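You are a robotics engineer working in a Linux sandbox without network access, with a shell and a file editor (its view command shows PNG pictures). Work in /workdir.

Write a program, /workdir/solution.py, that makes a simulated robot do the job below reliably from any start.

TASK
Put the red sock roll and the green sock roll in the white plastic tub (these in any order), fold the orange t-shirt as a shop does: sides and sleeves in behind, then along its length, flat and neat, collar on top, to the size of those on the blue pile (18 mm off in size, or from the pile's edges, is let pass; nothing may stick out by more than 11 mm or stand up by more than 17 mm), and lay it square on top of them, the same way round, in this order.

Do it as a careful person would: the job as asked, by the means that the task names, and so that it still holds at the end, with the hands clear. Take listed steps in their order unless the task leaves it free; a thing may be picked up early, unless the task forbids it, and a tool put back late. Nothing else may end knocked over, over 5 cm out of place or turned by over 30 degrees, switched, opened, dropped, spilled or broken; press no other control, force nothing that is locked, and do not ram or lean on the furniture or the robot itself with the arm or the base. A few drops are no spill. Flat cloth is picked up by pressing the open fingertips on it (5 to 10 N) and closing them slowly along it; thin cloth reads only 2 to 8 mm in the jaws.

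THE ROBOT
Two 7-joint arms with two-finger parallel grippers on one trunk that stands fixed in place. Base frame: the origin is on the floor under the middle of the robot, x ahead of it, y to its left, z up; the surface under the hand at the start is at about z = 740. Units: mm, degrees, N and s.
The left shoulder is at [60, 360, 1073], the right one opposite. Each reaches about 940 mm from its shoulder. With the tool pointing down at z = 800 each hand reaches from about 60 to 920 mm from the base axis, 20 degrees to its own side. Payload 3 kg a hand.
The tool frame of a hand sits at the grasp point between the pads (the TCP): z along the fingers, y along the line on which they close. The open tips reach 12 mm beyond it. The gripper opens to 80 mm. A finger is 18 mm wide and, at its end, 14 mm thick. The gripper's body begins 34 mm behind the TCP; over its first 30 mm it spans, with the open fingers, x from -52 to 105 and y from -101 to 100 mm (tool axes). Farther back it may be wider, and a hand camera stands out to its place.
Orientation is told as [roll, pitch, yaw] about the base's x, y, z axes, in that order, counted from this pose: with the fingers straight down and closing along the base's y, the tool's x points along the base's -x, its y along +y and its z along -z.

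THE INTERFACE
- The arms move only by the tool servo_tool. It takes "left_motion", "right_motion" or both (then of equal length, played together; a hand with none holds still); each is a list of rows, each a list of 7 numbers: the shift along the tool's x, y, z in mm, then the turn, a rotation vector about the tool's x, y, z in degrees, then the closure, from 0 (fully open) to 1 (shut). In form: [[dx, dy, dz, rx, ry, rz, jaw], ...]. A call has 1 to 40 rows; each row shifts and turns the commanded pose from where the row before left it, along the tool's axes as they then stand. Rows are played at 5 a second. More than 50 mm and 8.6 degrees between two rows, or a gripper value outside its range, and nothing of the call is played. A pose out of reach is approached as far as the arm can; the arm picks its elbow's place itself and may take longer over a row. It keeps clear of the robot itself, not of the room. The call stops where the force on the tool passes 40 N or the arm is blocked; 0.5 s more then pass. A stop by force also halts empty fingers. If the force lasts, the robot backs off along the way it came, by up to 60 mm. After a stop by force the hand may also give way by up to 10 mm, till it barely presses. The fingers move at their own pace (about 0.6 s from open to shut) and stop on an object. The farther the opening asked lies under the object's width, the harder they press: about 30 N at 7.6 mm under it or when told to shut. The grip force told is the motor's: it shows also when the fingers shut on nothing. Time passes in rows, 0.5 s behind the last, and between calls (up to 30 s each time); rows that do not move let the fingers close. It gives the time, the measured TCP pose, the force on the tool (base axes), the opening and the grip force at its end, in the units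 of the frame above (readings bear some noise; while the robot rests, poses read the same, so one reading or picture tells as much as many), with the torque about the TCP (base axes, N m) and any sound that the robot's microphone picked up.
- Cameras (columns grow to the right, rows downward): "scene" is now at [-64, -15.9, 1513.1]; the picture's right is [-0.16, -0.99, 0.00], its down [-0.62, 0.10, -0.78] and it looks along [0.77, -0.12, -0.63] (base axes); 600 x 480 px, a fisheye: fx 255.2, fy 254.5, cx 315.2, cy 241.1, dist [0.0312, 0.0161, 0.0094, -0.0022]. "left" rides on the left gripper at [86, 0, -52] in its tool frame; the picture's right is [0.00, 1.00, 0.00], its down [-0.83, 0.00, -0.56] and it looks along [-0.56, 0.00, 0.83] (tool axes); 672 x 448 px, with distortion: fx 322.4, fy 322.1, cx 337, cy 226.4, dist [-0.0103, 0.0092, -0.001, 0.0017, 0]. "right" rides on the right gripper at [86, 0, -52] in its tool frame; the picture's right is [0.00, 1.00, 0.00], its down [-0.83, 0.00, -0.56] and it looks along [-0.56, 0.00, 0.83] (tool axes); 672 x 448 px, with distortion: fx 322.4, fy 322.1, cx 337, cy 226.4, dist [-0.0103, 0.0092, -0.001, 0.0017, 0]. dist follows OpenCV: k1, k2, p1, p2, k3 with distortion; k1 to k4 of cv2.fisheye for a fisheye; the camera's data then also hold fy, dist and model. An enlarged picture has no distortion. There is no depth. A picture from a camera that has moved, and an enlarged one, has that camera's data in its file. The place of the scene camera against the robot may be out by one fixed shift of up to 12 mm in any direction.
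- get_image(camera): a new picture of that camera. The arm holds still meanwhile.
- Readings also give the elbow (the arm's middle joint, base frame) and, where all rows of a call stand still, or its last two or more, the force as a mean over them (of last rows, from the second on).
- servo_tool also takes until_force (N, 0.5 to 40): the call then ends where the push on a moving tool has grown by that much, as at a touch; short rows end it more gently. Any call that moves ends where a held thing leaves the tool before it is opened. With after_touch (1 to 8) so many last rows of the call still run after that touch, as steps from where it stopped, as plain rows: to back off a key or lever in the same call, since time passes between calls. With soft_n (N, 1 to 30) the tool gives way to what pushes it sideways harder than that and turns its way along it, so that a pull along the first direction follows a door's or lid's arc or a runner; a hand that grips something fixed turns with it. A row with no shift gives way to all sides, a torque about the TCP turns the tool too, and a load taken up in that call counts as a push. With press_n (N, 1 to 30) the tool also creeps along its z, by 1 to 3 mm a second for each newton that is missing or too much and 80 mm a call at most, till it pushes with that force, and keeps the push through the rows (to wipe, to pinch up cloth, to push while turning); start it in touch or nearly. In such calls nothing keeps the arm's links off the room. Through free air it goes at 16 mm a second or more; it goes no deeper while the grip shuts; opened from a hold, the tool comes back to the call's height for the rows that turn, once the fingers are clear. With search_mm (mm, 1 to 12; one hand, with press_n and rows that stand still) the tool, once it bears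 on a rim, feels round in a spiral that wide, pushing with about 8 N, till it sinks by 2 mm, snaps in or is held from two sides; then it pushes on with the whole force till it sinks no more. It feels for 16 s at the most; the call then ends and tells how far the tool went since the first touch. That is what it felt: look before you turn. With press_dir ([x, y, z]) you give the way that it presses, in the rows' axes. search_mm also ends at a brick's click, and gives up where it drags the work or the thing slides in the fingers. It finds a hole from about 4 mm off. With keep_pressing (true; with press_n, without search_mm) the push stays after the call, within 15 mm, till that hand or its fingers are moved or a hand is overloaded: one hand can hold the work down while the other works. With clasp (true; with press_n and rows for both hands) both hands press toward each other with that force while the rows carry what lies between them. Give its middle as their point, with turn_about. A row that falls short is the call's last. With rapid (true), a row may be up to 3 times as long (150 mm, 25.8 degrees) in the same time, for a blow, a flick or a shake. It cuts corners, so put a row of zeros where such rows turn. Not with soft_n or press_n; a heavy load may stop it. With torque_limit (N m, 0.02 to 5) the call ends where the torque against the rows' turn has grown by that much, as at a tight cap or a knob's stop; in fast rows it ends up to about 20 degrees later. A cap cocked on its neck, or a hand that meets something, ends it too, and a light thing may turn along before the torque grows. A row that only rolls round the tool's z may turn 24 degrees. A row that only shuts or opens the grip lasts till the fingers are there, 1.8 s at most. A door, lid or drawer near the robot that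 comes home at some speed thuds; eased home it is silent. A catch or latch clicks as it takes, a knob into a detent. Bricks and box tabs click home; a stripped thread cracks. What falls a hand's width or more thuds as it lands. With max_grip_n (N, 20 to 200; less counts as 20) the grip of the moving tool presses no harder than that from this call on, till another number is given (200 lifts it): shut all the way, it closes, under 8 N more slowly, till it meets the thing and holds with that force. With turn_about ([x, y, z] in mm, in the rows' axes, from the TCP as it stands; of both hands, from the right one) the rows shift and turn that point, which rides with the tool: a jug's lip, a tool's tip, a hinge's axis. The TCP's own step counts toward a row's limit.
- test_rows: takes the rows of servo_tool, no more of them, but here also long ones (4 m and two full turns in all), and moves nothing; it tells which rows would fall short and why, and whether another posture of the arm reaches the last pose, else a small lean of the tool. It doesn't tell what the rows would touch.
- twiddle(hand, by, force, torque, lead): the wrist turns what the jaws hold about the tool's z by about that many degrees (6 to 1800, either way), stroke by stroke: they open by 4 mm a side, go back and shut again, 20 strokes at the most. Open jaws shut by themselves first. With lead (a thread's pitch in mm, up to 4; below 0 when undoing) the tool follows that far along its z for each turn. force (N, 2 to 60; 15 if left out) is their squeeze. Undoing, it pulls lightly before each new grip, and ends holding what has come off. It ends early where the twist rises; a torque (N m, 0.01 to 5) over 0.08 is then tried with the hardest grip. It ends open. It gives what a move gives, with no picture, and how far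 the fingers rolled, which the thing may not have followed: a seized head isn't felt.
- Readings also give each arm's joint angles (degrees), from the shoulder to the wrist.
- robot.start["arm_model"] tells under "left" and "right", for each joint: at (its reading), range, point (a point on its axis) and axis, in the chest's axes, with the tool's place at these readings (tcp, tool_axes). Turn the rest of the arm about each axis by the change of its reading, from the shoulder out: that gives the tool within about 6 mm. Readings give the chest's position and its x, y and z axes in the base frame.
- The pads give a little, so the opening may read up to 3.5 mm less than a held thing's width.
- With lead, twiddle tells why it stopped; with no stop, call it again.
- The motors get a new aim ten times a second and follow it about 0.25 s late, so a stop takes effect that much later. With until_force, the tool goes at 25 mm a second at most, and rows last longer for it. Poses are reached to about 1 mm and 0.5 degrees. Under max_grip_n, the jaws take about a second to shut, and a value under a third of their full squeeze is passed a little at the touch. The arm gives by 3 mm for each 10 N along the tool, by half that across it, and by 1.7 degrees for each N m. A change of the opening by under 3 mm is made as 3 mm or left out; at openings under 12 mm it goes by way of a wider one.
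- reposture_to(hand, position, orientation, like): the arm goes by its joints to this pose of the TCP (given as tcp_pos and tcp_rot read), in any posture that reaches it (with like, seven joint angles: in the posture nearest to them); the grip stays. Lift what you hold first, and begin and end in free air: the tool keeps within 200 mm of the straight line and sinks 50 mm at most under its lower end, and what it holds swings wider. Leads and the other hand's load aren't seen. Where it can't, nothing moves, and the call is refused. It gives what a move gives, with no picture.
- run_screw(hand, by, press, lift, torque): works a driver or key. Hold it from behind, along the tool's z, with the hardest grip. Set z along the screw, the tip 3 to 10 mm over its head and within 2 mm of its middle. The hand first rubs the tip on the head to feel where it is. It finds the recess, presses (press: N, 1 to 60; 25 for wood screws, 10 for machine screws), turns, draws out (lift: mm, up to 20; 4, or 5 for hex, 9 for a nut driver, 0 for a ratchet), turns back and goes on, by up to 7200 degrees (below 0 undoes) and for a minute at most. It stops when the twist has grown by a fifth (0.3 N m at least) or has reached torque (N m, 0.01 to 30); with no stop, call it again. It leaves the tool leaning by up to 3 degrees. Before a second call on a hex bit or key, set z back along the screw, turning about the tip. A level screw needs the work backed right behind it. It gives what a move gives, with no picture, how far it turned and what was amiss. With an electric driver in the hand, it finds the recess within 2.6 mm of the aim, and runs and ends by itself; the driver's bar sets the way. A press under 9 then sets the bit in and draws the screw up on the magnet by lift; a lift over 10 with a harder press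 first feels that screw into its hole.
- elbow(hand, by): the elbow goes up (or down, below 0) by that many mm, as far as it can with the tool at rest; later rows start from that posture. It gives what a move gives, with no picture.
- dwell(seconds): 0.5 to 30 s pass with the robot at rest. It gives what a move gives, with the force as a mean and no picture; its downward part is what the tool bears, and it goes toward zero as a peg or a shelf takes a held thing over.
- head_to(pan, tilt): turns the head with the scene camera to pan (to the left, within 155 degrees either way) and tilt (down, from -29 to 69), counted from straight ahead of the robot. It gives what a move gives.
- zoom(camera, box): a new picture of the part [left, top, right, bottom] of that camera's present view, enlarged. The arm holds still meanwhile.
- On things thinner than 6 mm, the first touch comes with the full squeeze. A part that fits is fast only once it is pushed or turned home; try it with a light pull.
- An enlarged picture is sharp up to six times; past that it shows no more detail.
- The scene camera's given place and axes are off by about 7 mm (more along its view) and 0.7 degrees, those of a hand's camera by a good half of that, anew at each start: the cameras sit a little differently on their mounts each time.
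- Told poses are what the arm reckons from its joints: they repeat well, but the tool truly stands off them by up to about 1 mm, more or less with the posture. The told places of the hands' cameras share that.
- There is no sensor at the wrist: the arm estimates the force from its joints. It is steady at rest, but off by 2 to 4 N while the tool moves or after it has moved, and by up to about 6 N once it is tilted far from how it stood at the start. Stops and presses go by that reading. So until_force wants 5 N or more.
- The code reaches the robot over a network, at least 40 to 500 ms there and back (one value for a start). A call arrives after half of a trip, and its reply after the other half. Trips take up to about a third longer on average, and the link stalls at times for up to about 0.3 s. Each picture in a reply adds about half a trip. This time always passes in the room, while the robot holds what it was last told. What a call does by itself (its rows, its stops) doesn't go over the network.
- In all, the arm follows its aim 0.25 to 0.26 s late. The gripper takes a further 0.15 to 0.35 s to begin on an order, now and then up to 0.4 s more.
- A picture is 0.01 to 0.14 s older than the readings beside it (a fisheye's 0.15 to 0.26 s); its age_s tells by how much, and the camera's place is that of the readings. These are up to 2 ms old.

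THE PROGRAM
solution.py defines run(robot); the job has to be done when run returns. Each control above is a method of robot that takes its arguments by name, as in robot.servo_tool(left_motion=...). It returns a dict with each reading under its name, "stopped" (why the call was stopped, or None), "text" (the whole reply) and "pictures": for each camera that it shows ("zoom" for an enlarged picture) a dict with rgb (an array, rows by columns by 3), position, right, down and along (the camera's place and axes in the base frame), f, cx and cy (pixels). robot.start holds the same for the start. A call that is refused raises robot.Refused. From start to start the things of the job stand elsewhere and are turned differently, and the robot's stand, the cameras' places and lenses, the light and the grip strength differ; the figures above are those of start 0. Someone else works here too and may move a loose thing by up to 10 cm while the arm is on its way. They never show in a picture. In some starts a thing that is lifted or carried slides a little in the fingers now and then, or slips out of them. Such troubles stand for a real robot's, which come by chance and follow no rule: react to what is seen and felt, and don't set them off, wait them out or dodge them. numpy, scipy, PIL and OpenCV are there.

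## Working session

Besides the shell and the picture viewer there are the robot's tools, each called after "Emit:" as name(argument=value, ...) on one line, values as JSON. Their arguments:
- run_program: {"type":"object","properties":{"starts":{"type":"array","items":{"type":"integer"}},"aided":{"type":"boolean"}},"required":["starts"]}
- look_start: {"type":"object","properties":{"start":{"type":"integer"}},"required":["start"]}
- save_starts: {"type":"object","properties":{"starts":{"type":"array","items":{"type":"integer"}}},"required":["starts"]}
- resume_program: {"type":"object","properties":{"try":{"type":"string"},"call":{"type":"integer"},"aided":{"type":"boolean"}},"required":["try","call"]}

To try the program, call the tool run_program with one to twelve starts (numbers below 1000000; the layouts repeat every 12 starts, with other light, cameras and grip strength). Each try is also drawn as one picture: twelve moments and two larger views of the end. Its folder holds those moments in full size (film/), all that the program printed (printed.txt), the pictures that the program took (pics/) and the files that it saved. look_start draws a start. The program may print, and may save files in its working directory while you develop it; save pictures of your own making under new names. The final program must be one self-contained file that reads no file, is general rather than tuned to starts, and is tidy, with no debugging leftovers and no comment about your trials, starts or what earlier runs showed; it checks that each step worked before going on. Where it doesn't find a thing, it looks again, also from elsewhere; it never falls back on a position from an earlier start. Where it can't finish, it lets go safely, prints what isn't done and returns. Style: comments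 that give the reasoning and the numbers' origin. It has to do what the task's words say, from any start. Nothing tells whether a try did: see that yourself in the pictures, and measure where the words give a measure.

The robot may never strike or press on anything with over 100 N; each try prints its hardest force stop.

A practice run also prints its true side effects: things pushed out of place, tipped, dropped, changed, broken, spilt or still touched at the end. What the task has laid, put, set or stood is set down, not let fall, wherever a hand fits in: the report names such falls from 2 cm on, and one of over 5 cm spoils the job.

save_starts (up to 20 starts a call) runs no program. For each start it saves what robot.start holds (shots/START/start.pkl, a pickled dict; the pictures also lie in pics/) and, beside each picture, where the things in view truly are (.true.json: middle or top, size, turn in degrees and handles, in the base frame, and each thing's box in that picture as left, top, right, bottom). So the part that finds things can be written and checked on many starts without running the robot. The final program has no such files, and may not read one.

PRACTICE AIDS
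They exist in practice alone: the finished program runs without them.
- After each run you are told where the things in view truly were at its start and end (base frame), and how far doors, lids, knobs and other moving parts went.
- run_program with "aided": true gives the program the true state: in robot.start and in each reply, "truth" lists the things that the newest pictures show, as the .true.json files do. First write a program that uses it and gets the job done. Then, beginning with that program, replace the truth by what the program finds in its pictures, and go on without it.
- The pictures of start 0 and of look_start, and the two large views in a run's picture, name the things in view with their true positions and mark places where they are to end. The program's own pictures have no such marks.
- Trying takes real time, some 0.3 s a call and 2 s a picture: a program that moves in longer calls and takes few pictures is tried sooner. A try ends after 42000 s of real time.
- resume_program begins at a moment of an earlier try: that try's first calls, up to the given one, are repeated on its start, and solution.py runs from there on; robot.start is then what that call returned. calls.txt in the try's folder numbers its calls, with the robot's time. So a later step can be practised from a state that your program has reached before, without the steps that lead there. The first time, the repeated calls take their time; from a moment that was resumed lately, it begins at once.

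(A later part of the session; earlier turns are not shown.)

View /workdir/view/a.png

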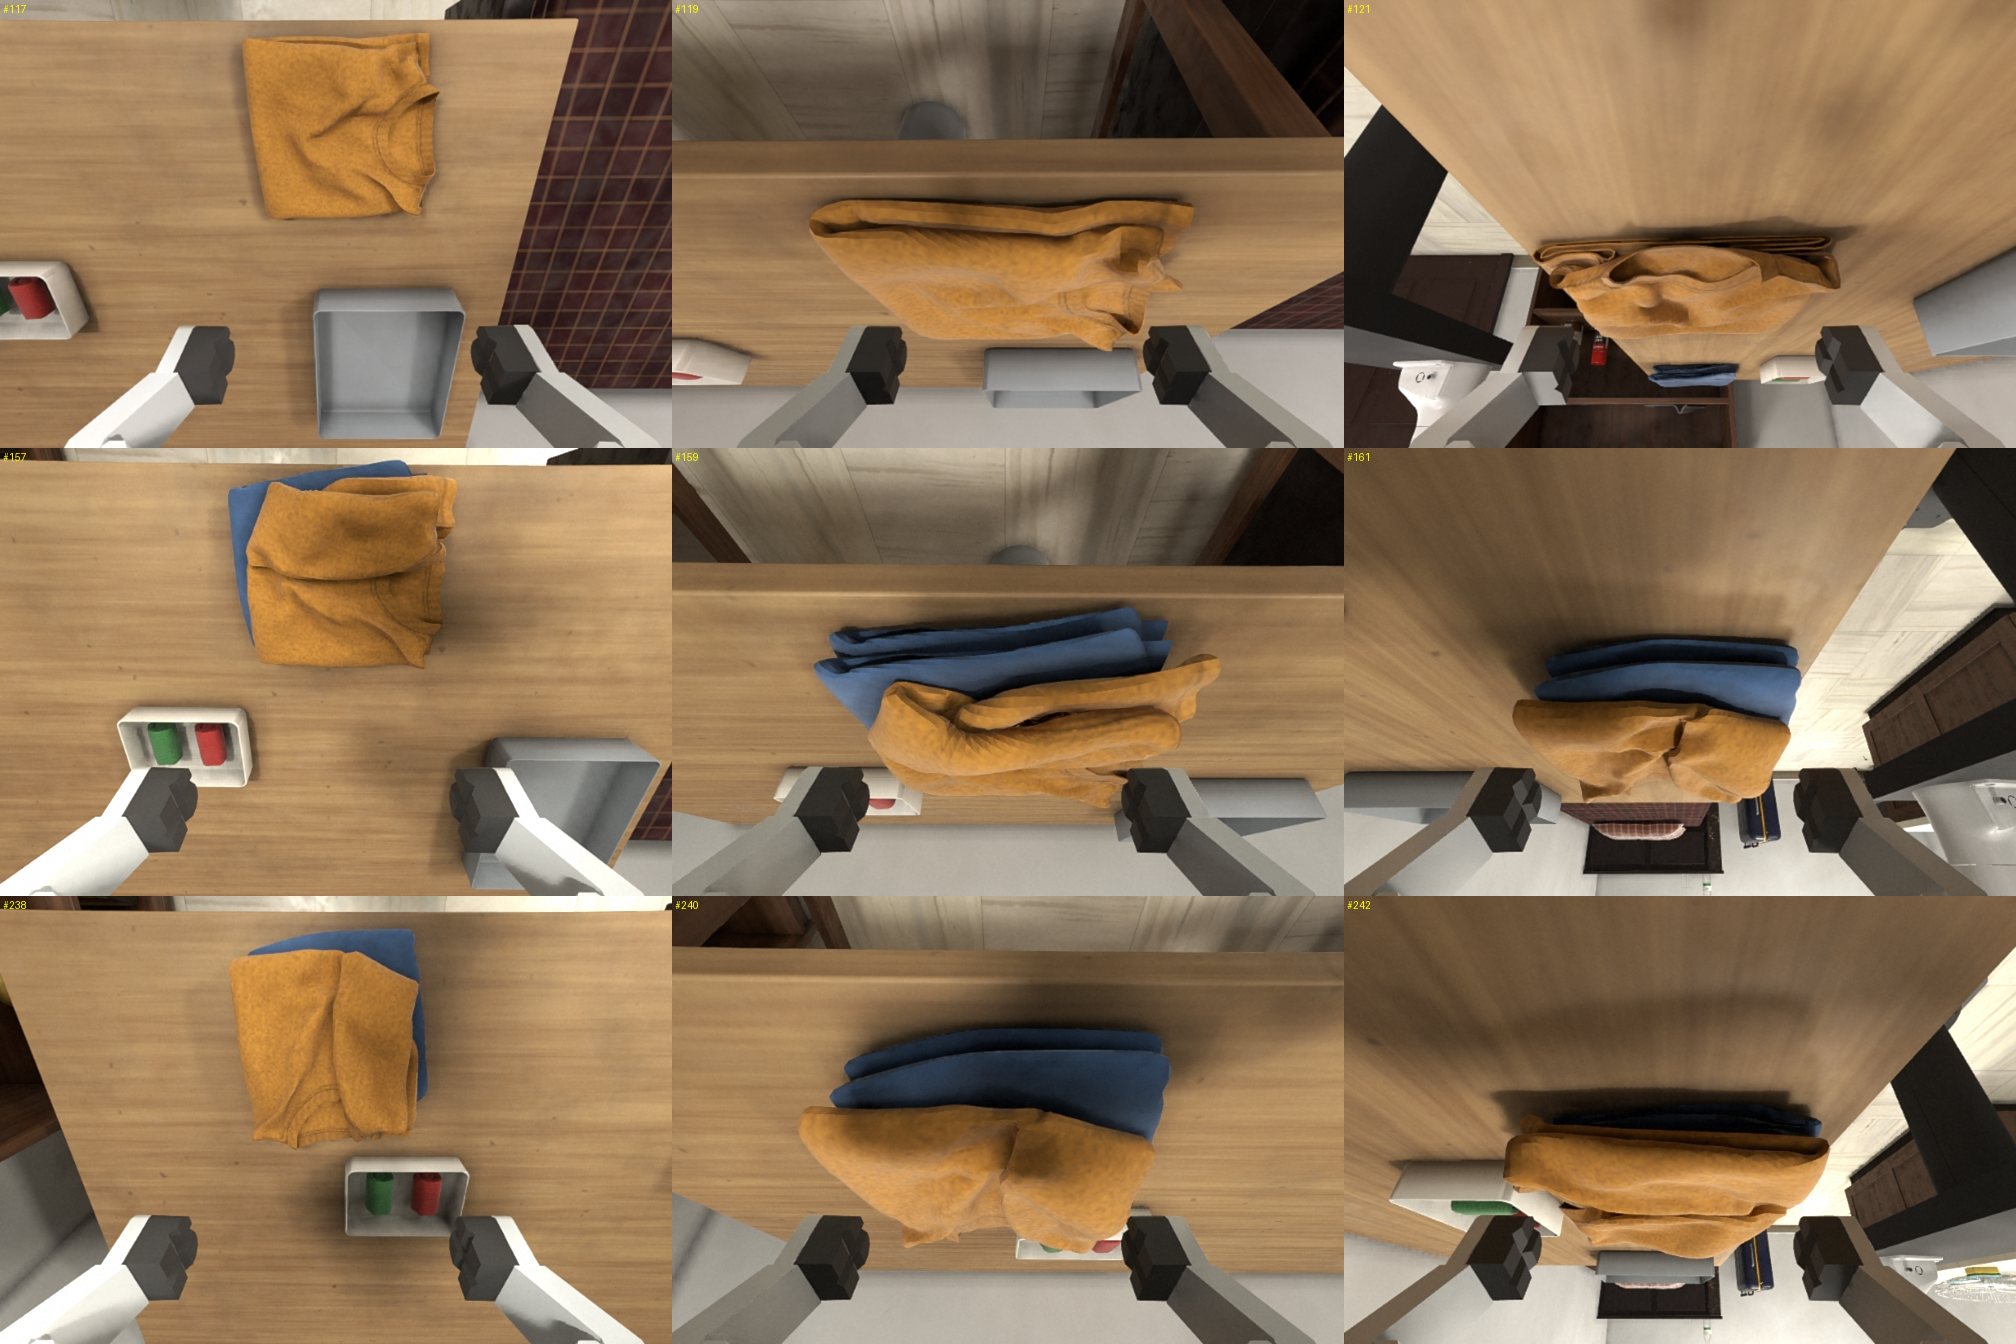

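```bash
cd /workdir && ls && wc -l src/*.py && cat build.sh
```

```text
__pycache__
build.sh
colstat.py
dev.py
ed.py
fake.py
kin.py
layouts.py
mkstate.py
mont.py
packet.py
pics
pk.py
planview.py
pv9.py
runs
shots
show.py
sim
solution.py
src
src_v1
src_v2
src_v3
src_v4
src_v5
src_v6
src_v7
stage.py
start0
t1.py
t_e.py
t_edges.py
t_face.py
t_face2.py
t_fail.py
t_fake7.py
t_find.py
t_fit.py
t_hang.py
t_probe.py
t_reach.py
t_sock.py
t_sock2.py
t_tub.py
t_wood.py
view
    76 src/a_head.py
   194 src/b_arms.py
   117 src/base0.py
   234 src/c_vision.py
   166 src/d_cell.py
   139 src/e_socks.py
   127 src/f_outline.py
    97 src/g_cloth.py
   196 src/h_open.py
   188 src/i_fold.py
    64 src/spy.py
     1 src/starts.py
     3 src/state.py
    16 src/x1.py
    49 src/x10.py
    47 src/x11.py
    23 src/x12.py
    37 src/x13.py
    29 src/x14.py
    50 src/x15.py
    19 src/x2.py
    36 src/x3.py
    58 src/x4.py
    32 src/x5.py
    43 src/x6.py
    45 src/x7.py
    47 src/x8.py
    74 src/x9.py
  2207 total
#!/bin/sh
# build.sh tail.py [more]  -> dev solution with logging
cd /workdir; cat src/[a-y]_*.py "$@" src/spy.py > solution.py; python3 -m py_compile solution.py
```

```bash
cd /workdir && cat src/a_head.py src/b_arms.py
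```

```text
"""Put two sock rolls in the tub, fold the orange t-shirt and lay it on the blue pile."""
import cv2
import numpy as np
from scipy.ndimage import binary_fill_holes, map_coordinates
from scipy.optimize import least_squares
from scipy.spatial.transform import Rotation

HANDS = ("left", "right")
OTHER = {"left": "right", "right": "left"}
SIDE = {"left": 1.0, "right": -1.0}           # sign of the arm's side along the base's y

TABLE = 740.0                                 # height of the top, from the robot's description
TIPS = 12.0                                   # the finger tips reach this far beyond the TCP
SHUT = 0.0                                    # jaw openings are given in mm throughout
OPEN = 80.0


class Trouble(Exception):
    """A step did not work and there is no safe way to go on with it."""


class Lost(Exception):
    """The shirt is out of reach for good."""


def unit(v):
    v = np.asarray(v, float)
    return v / (np.linalg.norm(v) + 1e-9)


def heading(degrees):
    return np.array([np.cos(np.radians(degrees)), np.sin(np.radians(degrees))])


def bearing(v):
    return float(np.degrees(np.arctan2(v[1], v[0])))


def across(v):
    """The flat vector a quarter turn to the left of v."""
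    return np.array([-v[1], v[0]], float)


def wrap(degrees, period=360.0):
    return (degrees + period / 2) % period - period / 2


class Box:
    """An upright box on the table: middle, bearing of its length, length, width, top height."""

    def __init__(self, middle, turn, length, width, top):
        self.middle, self.turn = np.asarray(middle, float), turn
        self.length, self.width, self.top = length, width, top

    def moved(self, middle, turn):
        return Box(middle, turn, self.length, self.width, self.top)

    def turned_like(self, turn):
        """The same box, with the side that points nearest to that bearing counted as its length."""
        quarters = round((turn - self.turn) / 90)
        sides = (self.width, self.length) if quarters % 2 else (self.length, self.width)
        return Box(self.middle, self.turn + 90 * quarters, *sides, self.top)

    def local(self, points):
        d = np.asarray(points, float)[..., :2] - self.middle
        return d @ heading(self.turn), d @ across(heading(self.turn))

    def gap(self, points):
        """Flat distance of points from the box, below zero inside it."""
        a, b = self.local(points)
        a, b = np.abs(a) - self.length / 2, np.abs(b) - self.width / 2
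        return np.hypot(np.maximum(a, 0), np.maximum(b, 0)) + np.minimum(np.maximum(a, b), 0)

    def corners(self):
        a, b = heading(self.turn) * self.length / 2, across(heading(self.turn)) * self.width / 2
        return self.middle + np.array([a + b, a - b, -a - b, -a + b])


# ---------------------------------------------------------------- arms
# A pose is [x, y, z, yaw, lean x, lean y, opening]. The place is that between the finger tips.
# The fingers point down, are turned by yaw about the vertical, and their tips are then swung by
# the lean (degrees) toward that flat direction. Unlike a rotation matrix this keeps count of
# which way round the wrist is wound. The camera is on the side opposite to heading(yaw).

DOWN = np.diag([-1.0, 1.0, -1.0])             # tool axes with the fingers down and yaw 0
ROW_SHIFT, ROW_TURN = 47.0, 8.3               # just under the limits of a row, 50 mm and 8.6 degrees
# From the arm model: the wrist centre lies 219 mm behind the tips and 88 mm to the side, and is
# 719 mm from the shoulder with the elbow straight. The margin keeps the elbow a little bent.
WRIST_BACK, WRIST_ASIDE, WRIST_REACH = 219.0, 88.0, 706.0


def shoulder(hand):
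    return np.array([60.0, 360.0 * SIDE[hand], 1073.0])


def pose(xy, z, yaw=0.0, opening=OPEN, lean=(0.0, 0.0)):
    return np.array([xy[0], xy[1], z, yaw, lean[0], lean[1], opening], float)


def changed(p, xy=None, z=None, yaw=None, opening=None, lean=None):
    """A copy of pose p with the named parts replaced."""
    return pose(p[:2] if xy is None else xy, p[2] if z is None else z, p[3] if yaw is None else yaw,
                p[6] if opening is None else opening, p[4:6] if lean is None else lean)


def swing(lean):
    return Rotation.from_rotvec([lean[1], -lean[0], 0.0], degrees=True).as_matrix()


def tool_axes(p):
    return swing(p[4:6]) @ Rotation.from_euler("z", p[3], degrees=True).as_matrix() @ DOWN


def tcp(p):
    return p[:3] - TIPS * tool_axes(p)[:, 2]


def drawn_back(p, distance):
    """Pose p, drawn back along its fingers."""
    return np.r_[p[:3] - distance * tool_axes(p)[:, 2], p[3:]]


def touching(p, level=TABLE):
    """Pose p at the height at which the lowest corner of its fingers, 18 by 14 mm, meets the level."""
    axes = tool_axes(p)
    return changed(p, z=level + 9 * abs(axes[2, 0]) + (p[6] / 2 + 14) * abs(axes[2, 1]))


def wrist_distance(hand, p):
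    along = tool_axes(p)[:, 2]
    out = p[:3] - WRIST_BACK * along - shoulder(hand)
    return np.linalg.norm(out - WRIST_ASIDE * unit(out - (out @ along) * along))


def reachable(hand, p, front=0.0):
    """Pose p, leaned away from the shoulder as the arm's length needs.

    It is raised if the gripper's body would then touch the table, which begins at x = front.
    """
    away = unit(p[:2] - shoulder(hand)[:2])
    for extra in range(71):
        q = changed(p, lean=p[4:6] + extra * away)
        if wrist_distance(hand, q) <= WRIST_REACH:
            body = body_points(q)
            return changed(q, z=q[2] + TABLE + 4 - body[body[:, 0] > front - 25, 2].min(initial=TABLE + 4))
    raise Trouble("the %s hand cannot reach %s" % (hand, np.round(p[:3])))


def yaw_fits(hand, xy, yaw):
    """The last joint turns 209 degrees one way and 119 the other, counted from the arm's plane."""
    turn = (yaw - bearing(np.asarray(xy) - shoulder(hand)[:2])) * SIDE[hand]
    return -197.0 < turn < 107.0


# The underside of the gripper's body and of its camera, in the tool's axes.
BODY = np.array([(x, y, -34.0) for x in (-34, 0, 34) for y in np.linspace(-101, 101, 9)]
                + [(-52, y, -50.0) for y in (-40, 0, 40)]
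                + [(x, y, -34.0) for x in (65, 85, 105) for y in (-25, 0, 25)])


def body_points(p):
    return tcp(p) + BODY @ tool_axes(p).T


def clearance(p, boxes):
    """Least distance of the hand, but for its tips, from the table and from the boxes on it."""
    fingers = [(x, s * (p[6] / 2 + d), z) for x in (-10, 10) for s in (-1, 1) for d, z in ((16, 0.0), (32, -22.0))]
    points = tcp(p) + np.vstack([BODY, fingers]) @ tool_axes(p).T
    least = points[:, 2].min() - TABLE
    for box in boxes:
        least = min(least, np.maximum(box.gap(points), points[:, 2] - box.top).min())
    return least


class Arms:
    """Moves both hands through poses given in the base frame."""

    def __init__(self, robot):
        self.robot = robot
        self.now = robot.start
        self.front = 0.0                      # x of the table's front edge, once it is known
        self.yaw = {h: 0.0 for h in HANDS}
        self.opening = {h: min(self.width(h), OPEN) for h in HANDS}

    def width(self, hand):
        return self.now[hand + "_width"]

    def force(self, hand):
        return np.array(self.now[hand + "_ft_force"], float)

    def holds(self, hand):
        """Cloth reads 2 to 8 mm in shut jaws, empty ones read 0."""
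        return self.opening[hand] == SHUT and self.width(hand) > 0.8

    def at(self, hand):
        """The measured pose, with the opening last asked for."""
        axes = Rotation.from_euler("xyz", self.now[hand + "_tcp_rot"], degrees=True).as_matrix() @ DOWN
        lean = unit(axes[:2, 2]) * np.degrees(np.arccos(np.clip(-axes[2, 2], -1, 1)))
        yaw = bearing((swing(lean).T @ axes @ DOWN)[:2, 0])
        yaw = self.yaw[hand] + wrap(yaw - self.yaw[hand])
        return np.array([*(self.now[hand + "_tcp_pos"] + TIPS * axes[:, 2]), yaw, *lean, self.opening[hand]])

    def _rows(self, hand, poses):
        rows, last = [], self.at(hand)
        for p in poses:
            axes = tool_axes(last)
            turn = Rotation.from_matrix(axes.T @ tool_axes(p)).as_rotvec(degrees=True)
            rows.append([float(v) for v in (*(axes.T @ (tcp(p) - tcp(last))), *turn, np.clip(1 - p[6] / OPEN, 0, 1))])
            last = p
        return rows

    def _leg(self, begin, end, rows, speed):
        """Equal steps for all hands from one set of poses to the next, each within a row's limits."""
        for hand in begin:
            rows = max(rows, int(np.ceil(np.linalg.norm(end[hand][:3] - begin[hand][:3]) / speed)))
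        while True:
            steps = {}
            for hand in begin:
                line = [begin[hand] + (end[hand] - begin[hand]) * k / rows for k in range(rows + 1)]
                steps[hand] = [line[0]] + [reachable(hand, p, self.front) for p in line[1:]]
            turn = max(np.degrees(Rotation.from_matrix(tool_axes(p).T @ tool_axes(q)).magnitude())
                       for s in steps.values() for p, q in zip(s, s[1:]))
            wound = max(abs(end[h][3] - begin[h][3]) / rows for h in begin)
            if max(turn, wound) <= ROW_TURN or rows > 60:
                return {hand: s[1:] for hand, s in steps.items()}
            rows += 1

    def go(self, *legs, **options):
        """Play legs, each {hand: pose} with an optional "speed" (mm a row) or least number of "rows".

        A hand that a leg does not name stays where it is. Returns False if a call was cut short.
        """
        hands = [h for h in HANDS if any(h in leg for leg in legs)]
        path = {h: [] for h in hands}
        last = {h: self.at(h) for h in hands}
        for leg in legs:
            end = {h: leg.get(h, last[h]) for h in hands}
            steps = self._leg(last, end, leg.get("rows", 1), leg.get("speed", ROW_SHIFT))
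            for hand in hands:
                path[hand] += steps[hand]
                last[hand] = steps[hand][-1]
        for k in range(0, len(path[hands[0]]), 40):
            part = {h: path[h][k:k + 40] for h in hands}
            self.now = self.robot.servo_tool(**{h + "_motion": self._rows(h, part[h]) for h in hands}, **options)
            off = {h: np.linalg.norm([tcp(p) - self.now[h + "_tcp_pos"] for p in part[h]], axis=1) for h in hands}
            cut = bool(self.now["stopped"]) or "out of reach" in self.now["text"]
            reached = int(np.argmin(sum(off.values()))) if cut else -1
            for hand in hands:
                self.yaw[hand], self.opening[hand] = part[hand][reached][3], round(part[hand][reached][6], 3)
            if cut:
                return False
        return True

    def must(self, *legs, **options):
        if not self.go(*legs, **options):
            raise Trouble("a move was cut short: %s" % (self.now["stopped"] or "out of reach"))

    def reposture(self, hand, p, like):
        """Take an empty hand through free air to pose p, in the posture nearest to those joint angles."""
        angles = Rotation.from_matrix(tool_axes(p) @ DOWN).as_euler("xyz", degrees=True)
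        try:
            self.now = self.robot.reposture_to(hand=hand, position=tcp(p).tolist(), orientation=angles.tolist(), like=like)
            self.yaw[hand] = p[3]
        except self.robot.Refused:
            self.must({hand: p})

    def raise_elbows(self):
        """The elbows drift from move to move. At their highest they leave the most room between the arms."""
        for hand in HANDS:
            self.now = self.robot.elbow(hand=hand, by=200)
```

```bash
cd /workdir && cat src/i_fold.py src/x15.py
```

```text
# ---------------------------------------------------------------- folding
# The shirt lies face down along the table, collar to the right, with its far side folded in.
# The near side is folded in too, then the collar's half is laid over the hem's. The hands cannot
# turn that packet without spoiling it, so the pile is turned to meet it, and back afterwards.

WIDTH = 208.0                                 # the pile's shirts look 205 to 215 mm wide
PACKET = 236.0                                # and 228 to 244 mm long
INSET = 18.0                                  # the near fold lies this far inside the table's edge
LOOP = 9.0                                    # cloth that goes into the round of a fold
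SIDE_DEPTH, SIDE_PINCH, SIDE_STROKE = 12.0, 30.0, 20.0
SHOULDER_DEPTH, SHOULDER_PINCH, ARCH, STROKE = 4.0, 30.0, 180.0, 20.0
SHORT = 6.0                                   # the collar's tips are to end this far short of the hem
NOSE_PINCH, NOSE_LIFT, NOSE_STROKE = 30.0, 100.0, 0.0
APART = 182.0                                 # least distance at which the arms pass each other
NEAR_POSTURE = [0, 10, 0, 145, -25, -5, 25]   # joint angles of the near arm with its elbow up and out


def fold_near_side(cell, sight, top, hem):
    """Draw the shirt in by its near cuff and hem corner, and lay that side over.

    Each hand gathers the edge into a ridge that runs along the fold, which unfolds when it is let go.
    """
    span = (60.0, LENGTH - 20)
    fold = top.at(np.c_[sight.edge(top, 1, *span), span])
    lie = Lie(fold[0], bearing(fold[1] - fold[0]))
    grips = {"right": top.at((SIDE_DEPTH + 4 - CUFF[0][0], CUFF[0][1] + 3)), "left": hem.at((SIDE_DEPTH - HALF_WIDTH, LENGTH - 11))}
    for grip in grips.values():               # the outer finger has to come down on the table
        grip[0] = max(grip[0], cell.front + 5 + SIDE_PINCH / 2)
    aside, down = (dict(zip(grips, v)) for v in lie.pattern(list(grips.values())).T)
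    flap = {h: -aside[h] - SIDE_PINCH / 2 - WIDTH for h in HANDS}     # from the fold to the inner finger
    note("far fold", top.pattern(fold[0]), hem.pattern(fold[1]), lie, flap["right"], flap["left"], grips["right"])
    if not (95 < flap["right"] < 170 and 20 < flap["left"] < 85):
        raise Trouble("the far side is not folded as it should be")
    pinch(cell, **{h: pinch_pose(cell, h, grips[h], lie.turn - 180 * (h == "left"), SIDE_PINCH) for h in HANDS})
    held = {h: cell.arms.at(h) for h in HANDS}

    def at(share, rise, speed):
        return {**{h: pose((cell.front + INSET - flap[h] + share * (2 * flap[h] - LOOP), cell.hem - 11 - down["left"] + down[h]),
                           TABLE + 14 + 6 * share + rise * (flap[h] - 14), p[3] + 90 - lie.turn, SHUT) for h, p in held.items()}, "speed": speed}

    # The arc stays a tenth inside the circle about the fold, so that the rest of the shirt is not pulled.
    end = at(1, 0, 18)
    carry(cell, {h: changed(p, z=TABLE + 14) for h, p in held.items()}, at(0, 0, 26),
          at(0.12, 0.55, 30), at(0.5, 0.85, 30), at(0.85, 0.55, 30), end, *lay_off(end, heading(0), SIDE_STROKE))


def end_spots(far, near):
    """How far aside the two hands touch an end of the folded shirt, whose edges lie there."""
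    spare = max(0.0, APART - (far - near - 18)) / 2
    return np.array([far - 11 + spare, near + 7 - spare])


def pinch_ends(cell, spots, ridge, opening):
    """Pinch the right end of the folded shirt, the left hand at the far spot. Returns the two poses.

    The arms pass each other only if the far hand leans no more than its reach needs and the near
    one leans back, with their cameras turned away from each other.
    """
    grips = {}
    for hand, spot, turn, tilt in zip(HANDS, spots, (ridge - 20, ridge + 8), (0.0, 29.0)):
        # A small cant brings the outer finger down to the table while the inner one is on the cloth.
        p = pose(spot, TABLE, turn - 180 * (hand == "left"), opening, 3 * across(heading(turn)) + tilt * heading(turn))
        while wrist_distance(hand, p) > WRIST_REACH - 7 and tilt < 40:
            p[4:6] += heading(turn)
            tilt += 1
        # A leaning finger touches with its rear corner.
        grips[hand] = touching(changed(p, xy=spot + min(tilt, 8) * heading(turn)))
    ready = {h: changed(p, xy=p[:2] + (0, 130 * SIDE[h]), z=CLEAR + 60) for h, p in grips.items()}
    cell.travel(**ready)
    cell.arms.reposture("right", ready["right"], NEAR_POSTURE)
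    cell.arms.raise_elbows()
    pinch(cell, **grips)
    return {h: cell.arms.at(h) for h in HANDS}


def part_hands(cell):
    """Take the hands apart, each toward its own side, before they go anywhere else."""
    cell.travel(**{h: changed(p, xy=p[:2] + (0, 130 * SIDE[h]), z=max(p[2], CLEAR + 40)) for h in HANDS for p in [cell.arms.at(h)]})


def lengthwise(sight):
    """The box round a folded shirt that lies along the table, and a lie at its middle."""
    box = box_round(sight.points, TABLE).turned_like(90.0)
    return box, Lie(box.middle, box.turn)


def fold_in_half(cell):
    """Take the shoulders and lay them on the hem."""
    from_above_hem = look(cell, "left", cell.hem - 30, TABLE + 6)
    sight = look(cell, "left", cell.hem - 290, TABLE + 6)
    box, lie = lengthwise(sight)
    near, far = (sight.edge(lie, side, -200.0, 220.0) for side in (-1, 1))
    collar, hem = -box.length / 2, np.median([from_above_hem.ends(lie, aside)[1] for aside in range(-80, 81, 20)])
    note("strip", box, near, far, far - near, hem - collar, [from_above_hem.ends(lie, aside)[1] - hem for aside in range(-80, 81, 20)])
    if np.abs(far - near - WIDTH).max() > 45 or abs(hem - collar - LENGTH) > 35:
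        raise Trouble("the sides are not folded as they should be")
    middle = (far + near) / 2
    edges = np.array([(aside, sight.ends(lie, np.clip(aside, near[0] + 9, far[0] - 9))[0]) for aside in end_spots(far[0], near[0])])
    note("shoulders", edges - (0, collar))
    held = pinch_ends(cell, lie.at(edges + (0, SHOULDER_DEPTH)), lie.turn - 90, SHOULDER_PINCH)
    # The cloth in the pinch unfolds forward when it is let go, so the hands stop that much short.
    ways = {h: lie.at((middle[1] - middle[0], hem - SHORT + collar - 2 * edge - SHOULDER_DEPTH - SHOULDER_PINCH / 2)) - lie.origin
            for h, edge in zip(HANDS, edges[:, 1])}

    def at(angle, speed):
        share = (1 - np.cos(np.radians(angle))) / 2
        return {**{h: changed(p, xy=p[:2] + share * ways[h], z=TABLE + 22 + np.sin(np.radians(angle)) * (ARCH - 22), lean=p[4:6] * (h == "right"))
                   for h, p in held.items()}, "speed": speed}

    # On a low arch the stiff strip would push its own hem along.
    end = at(180, 22)
    carry(cell, *(at(angle, 38) for angle in (25, 55, 90, 125, 155)), end, *lay_off(end, heading(lie.turn), STROKE))
    part_hands(cell)


def see_packet(cell):
    sight = look(cell, "left", cell.hem - 120, TABLE + 14)
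    box, lie = lengthwise(sight)
    near, far = (sight.edge(lie, side, -90.0, 90.0) for side in (-1, 1))
    note("packet", box, near, far, far - near, [sight.ends(lie, a) for a in (-80, -55, 0, 55, 80)])
    if abs(box.length - PACKET) > 45 or abs(box.width - WIDTH) > 45:
        raise Trouble("the shirt is not folded to the pile's size")
    return sight, box, lie, near, far


def bring_pile(cell, packet):
    """Turn the pile the same way round as the packet, and push it up to the packet's fold."""
    cell.travel(left=cell.parked("left"))
    pile = cell.find("pile", "right")

    def behind(gap):
        middle = packet.middle - (packet.length / 2 + gap + pile.length / 2) * heading(packet.turn)
        # Any farther out, the arms would meet at the pile's far end.
        return pile.moved((min(middle[0], cell.front + 125), middle[1]), packet.turn)

    cell.turn_pile("pile", packet.turn, 1)
    cell.slide_pile("pile", behind(135.0), 16.0)
    # The last gap leaves just room for the hands to pinch the fold.
    cell.push_pile("pile", 0, 0.0, [behind(72.0)])
    note("pile", cell.boxes["pile"], behind(72.0))


def draw_onto_pile(cell, hands=HANDS):
    """Take the packet by the ends of its fold and draw it up onto the pile."""
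    sight, box, lie, near, far = see_packet(cell)
    pile = cell.boxes["pile"]
    asides = end_spots(far[0], near[0]) if len(hands) == 2 else np.array([(far[0] + near[0]) / 2])
    # The outer finger comes down just clear of the fold.
    nose = np.mean([sight.ends(lie, np.clip(aside, near[0] + 22, far[0] - 22))[0] for aside in asides])
    spots = lie.at(np.c_[asides, [nose + NOSE_PINCH / 2 - 5] * len(asides)])
    if len(hands) == 2:
        held = pinch_ends(cell, spots, lie.turn - 90, NOSE_PINCH)
    else:
        cell.travel(left=cell.parked("left"))
        pinch(cell, right=pinch_pose(cell, "right", spots[0], lie.turn - 90, NOSE_PINCH))
        held = {"right": cell.arms.at("right")}
    goal = Lie(pile.middle, pile.turn).at(np.c_[asides - (far + near).mean() / 2, [NOSE_PINCH - 12 - box.length / 2] * len(asides)])
    ways = dict(zip(hands, goal - spots))
    length = np.linalg.norm(np.mean(goal - spots, axis=0))

    def at(left, height, speed):
        # The way across is made up in the first 140 mm, so that the rest trails in line with the pile.
        moved = {h: way + left * heading(pile.turn) for h, way in ways.items()}
        if left > length - 140:
            moved = {h: (way + (length - 140) * heading(pile.turn)) * (length - left) / 140 for h, way in ways.items()}
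        # Toward the end the near hand cants to the right, to keep its wrist off the far arm.
        cant = 10 * (1 - left / length) * heading(pile.turn) * (len(hands) == 2)
        return {**{h: changed(p, xy=p[:2] + moved[h], z=TABLE + height, lean=(p[4:6] + cant) * (h == "right")) for h, p in held.items()}, "speed": speed}

    top = pile.top - TABLE
    end = at(0, top + 12, 16)
    carry(cell, at(length - 10, 45, 20), at(length - 50, NOSE_LIFT, 30), at(length - 140, NOSE_LIFT, 30), at(70, (NOSE_LIFT + top + 30) / 2, 30),
          at(20, top + 22, 24), end, *lay_off(end, -heading(pile.turn), NOSE_STROKE))
    if len(hands) == 2:
        part_hands(cell)


def put_back(cell):
    """Return what was pushed aside."""
    if "pile" in cell.home:
        cell.travel(left=cell.parked("left"))
        cell.boxes["full pile"] = cell.boxes["pile"]
        cell.turn_pile("full pile", cell.home["pile"].turn, -1)
        cell.slide_pile("full pile", cell.home["pile"], 25.0)
    if "basket" in cell.home:
        cell.move_basket(cell.home["basket"], 28.0)

def note(what, *a):
    print(what, *[("[%s %.1f m%.1f]" % (x.origin, x.turn, x.misfit)) if isinstance(x, Lie) else "[%s %.1f %.0fx%.0f]" % (x.middle, x.turn, x.length, x.width) if isinstance(x, Box) else str(np.round(np.array(x, float), 3 if np.size(x) == 1 else 0).tolist()) for x in a])

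def which(robot):
    return min(STARTS, key=lambda n: np.linalg.norm(np.array(STARTS[n]) - np.r_[robot.start["left_tcp_pos"], robot.start["right_tcp_pos"]]))

def side_views(cell, hand, middle, top):
    cell.travel(**{hand: pose(middle + (-150, 0), top + 80, 0, OPEN, (22, 0))}); cell.picture(hand)
    cell.travel(**{hand: pose(middle + (0, 200 * SIDE[hand]), top + 80, -90 * SIDE[hand], OPEN, (0, -25 * SIDE[hand]))}); cell.picture(hand)
    print("sides")

def inspect(cell, name):
    pile = cell.boxes[name]
    sight = look(cell, "right", pile.middle[1], pile.top + 14)
    note("stacked", box_round(sight.points, 0).turned_like(pile.turn), pile)
    side_views(cell, "right", pile.middle, pile.top)

def run(robot):
    global SIDE_DEPTH, SIDE_PINCH, SIDE_STROKE, ARCH, STROKE, NOSE_PINCH, NOSE_LIFT, NOSE_STROKE
    cell = Cell(robot); arms = cell.arms
    n = which(robot)
    SIDE_DEPTH, SIDE_PINCH = ((12.0, 30.0), (8.0, 24.0))[n % 2]
    SIDE_STROKE = (20.0, 40.0, 0.0)[n % 3]
    STROKE = (20.0, 0.0, 40.0)[n // 2 % 3]
    ARCH = (180.0, 205.0, 160.0)[n // 4]
    NOSE_PINCH = (26.0, 38.0)[n // 3 % 2]; NOSE_LIFT = (80.0, 120.0)[n // 2 % 2]; NOSE_STROKE = (0.0, 20.0)[n // 6]
    hands = ("right",) if n in (1, 6, 8) else HANDS
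    print("variant", n, "side", SIDE_DEPTH, SIDE_PINCH, SIDE_STROKE, "g", STROKE, ARCH, "nose", NOSE_PINCH, NOSE_LIFT, NOSE_STROKE, hands)
    try:
        cell.survey()
        put_socks_away(cell)
        empty_basket(cell)
        make_room(cell); note("room", cell.boxes["basket"], cell.boxes["pile"], cell.lane)
        fold_near_side(cell, *open_out(cell, 2))
        fold_in_half(cell)
        box = see_packet(cell)[1]
        side_views(cell, "left", box.middle, TABLE + 10)
        bring_pile(cell, box)
        draw_onto_pile(cell, hands)
        cell.travel(left=cell.parked("left"))
        inspect(cell, "pile")
    except (Trouble, Lost) as t:
        print("TROUBLE", t); peek(cell)
        return
    try:
        put_back(cell); note("back", *cell.boxes.values(), *cell.home.values())
        inspect(cell, "full pile")
    except Trouble as t:
        print("TROUBLE", t)
```

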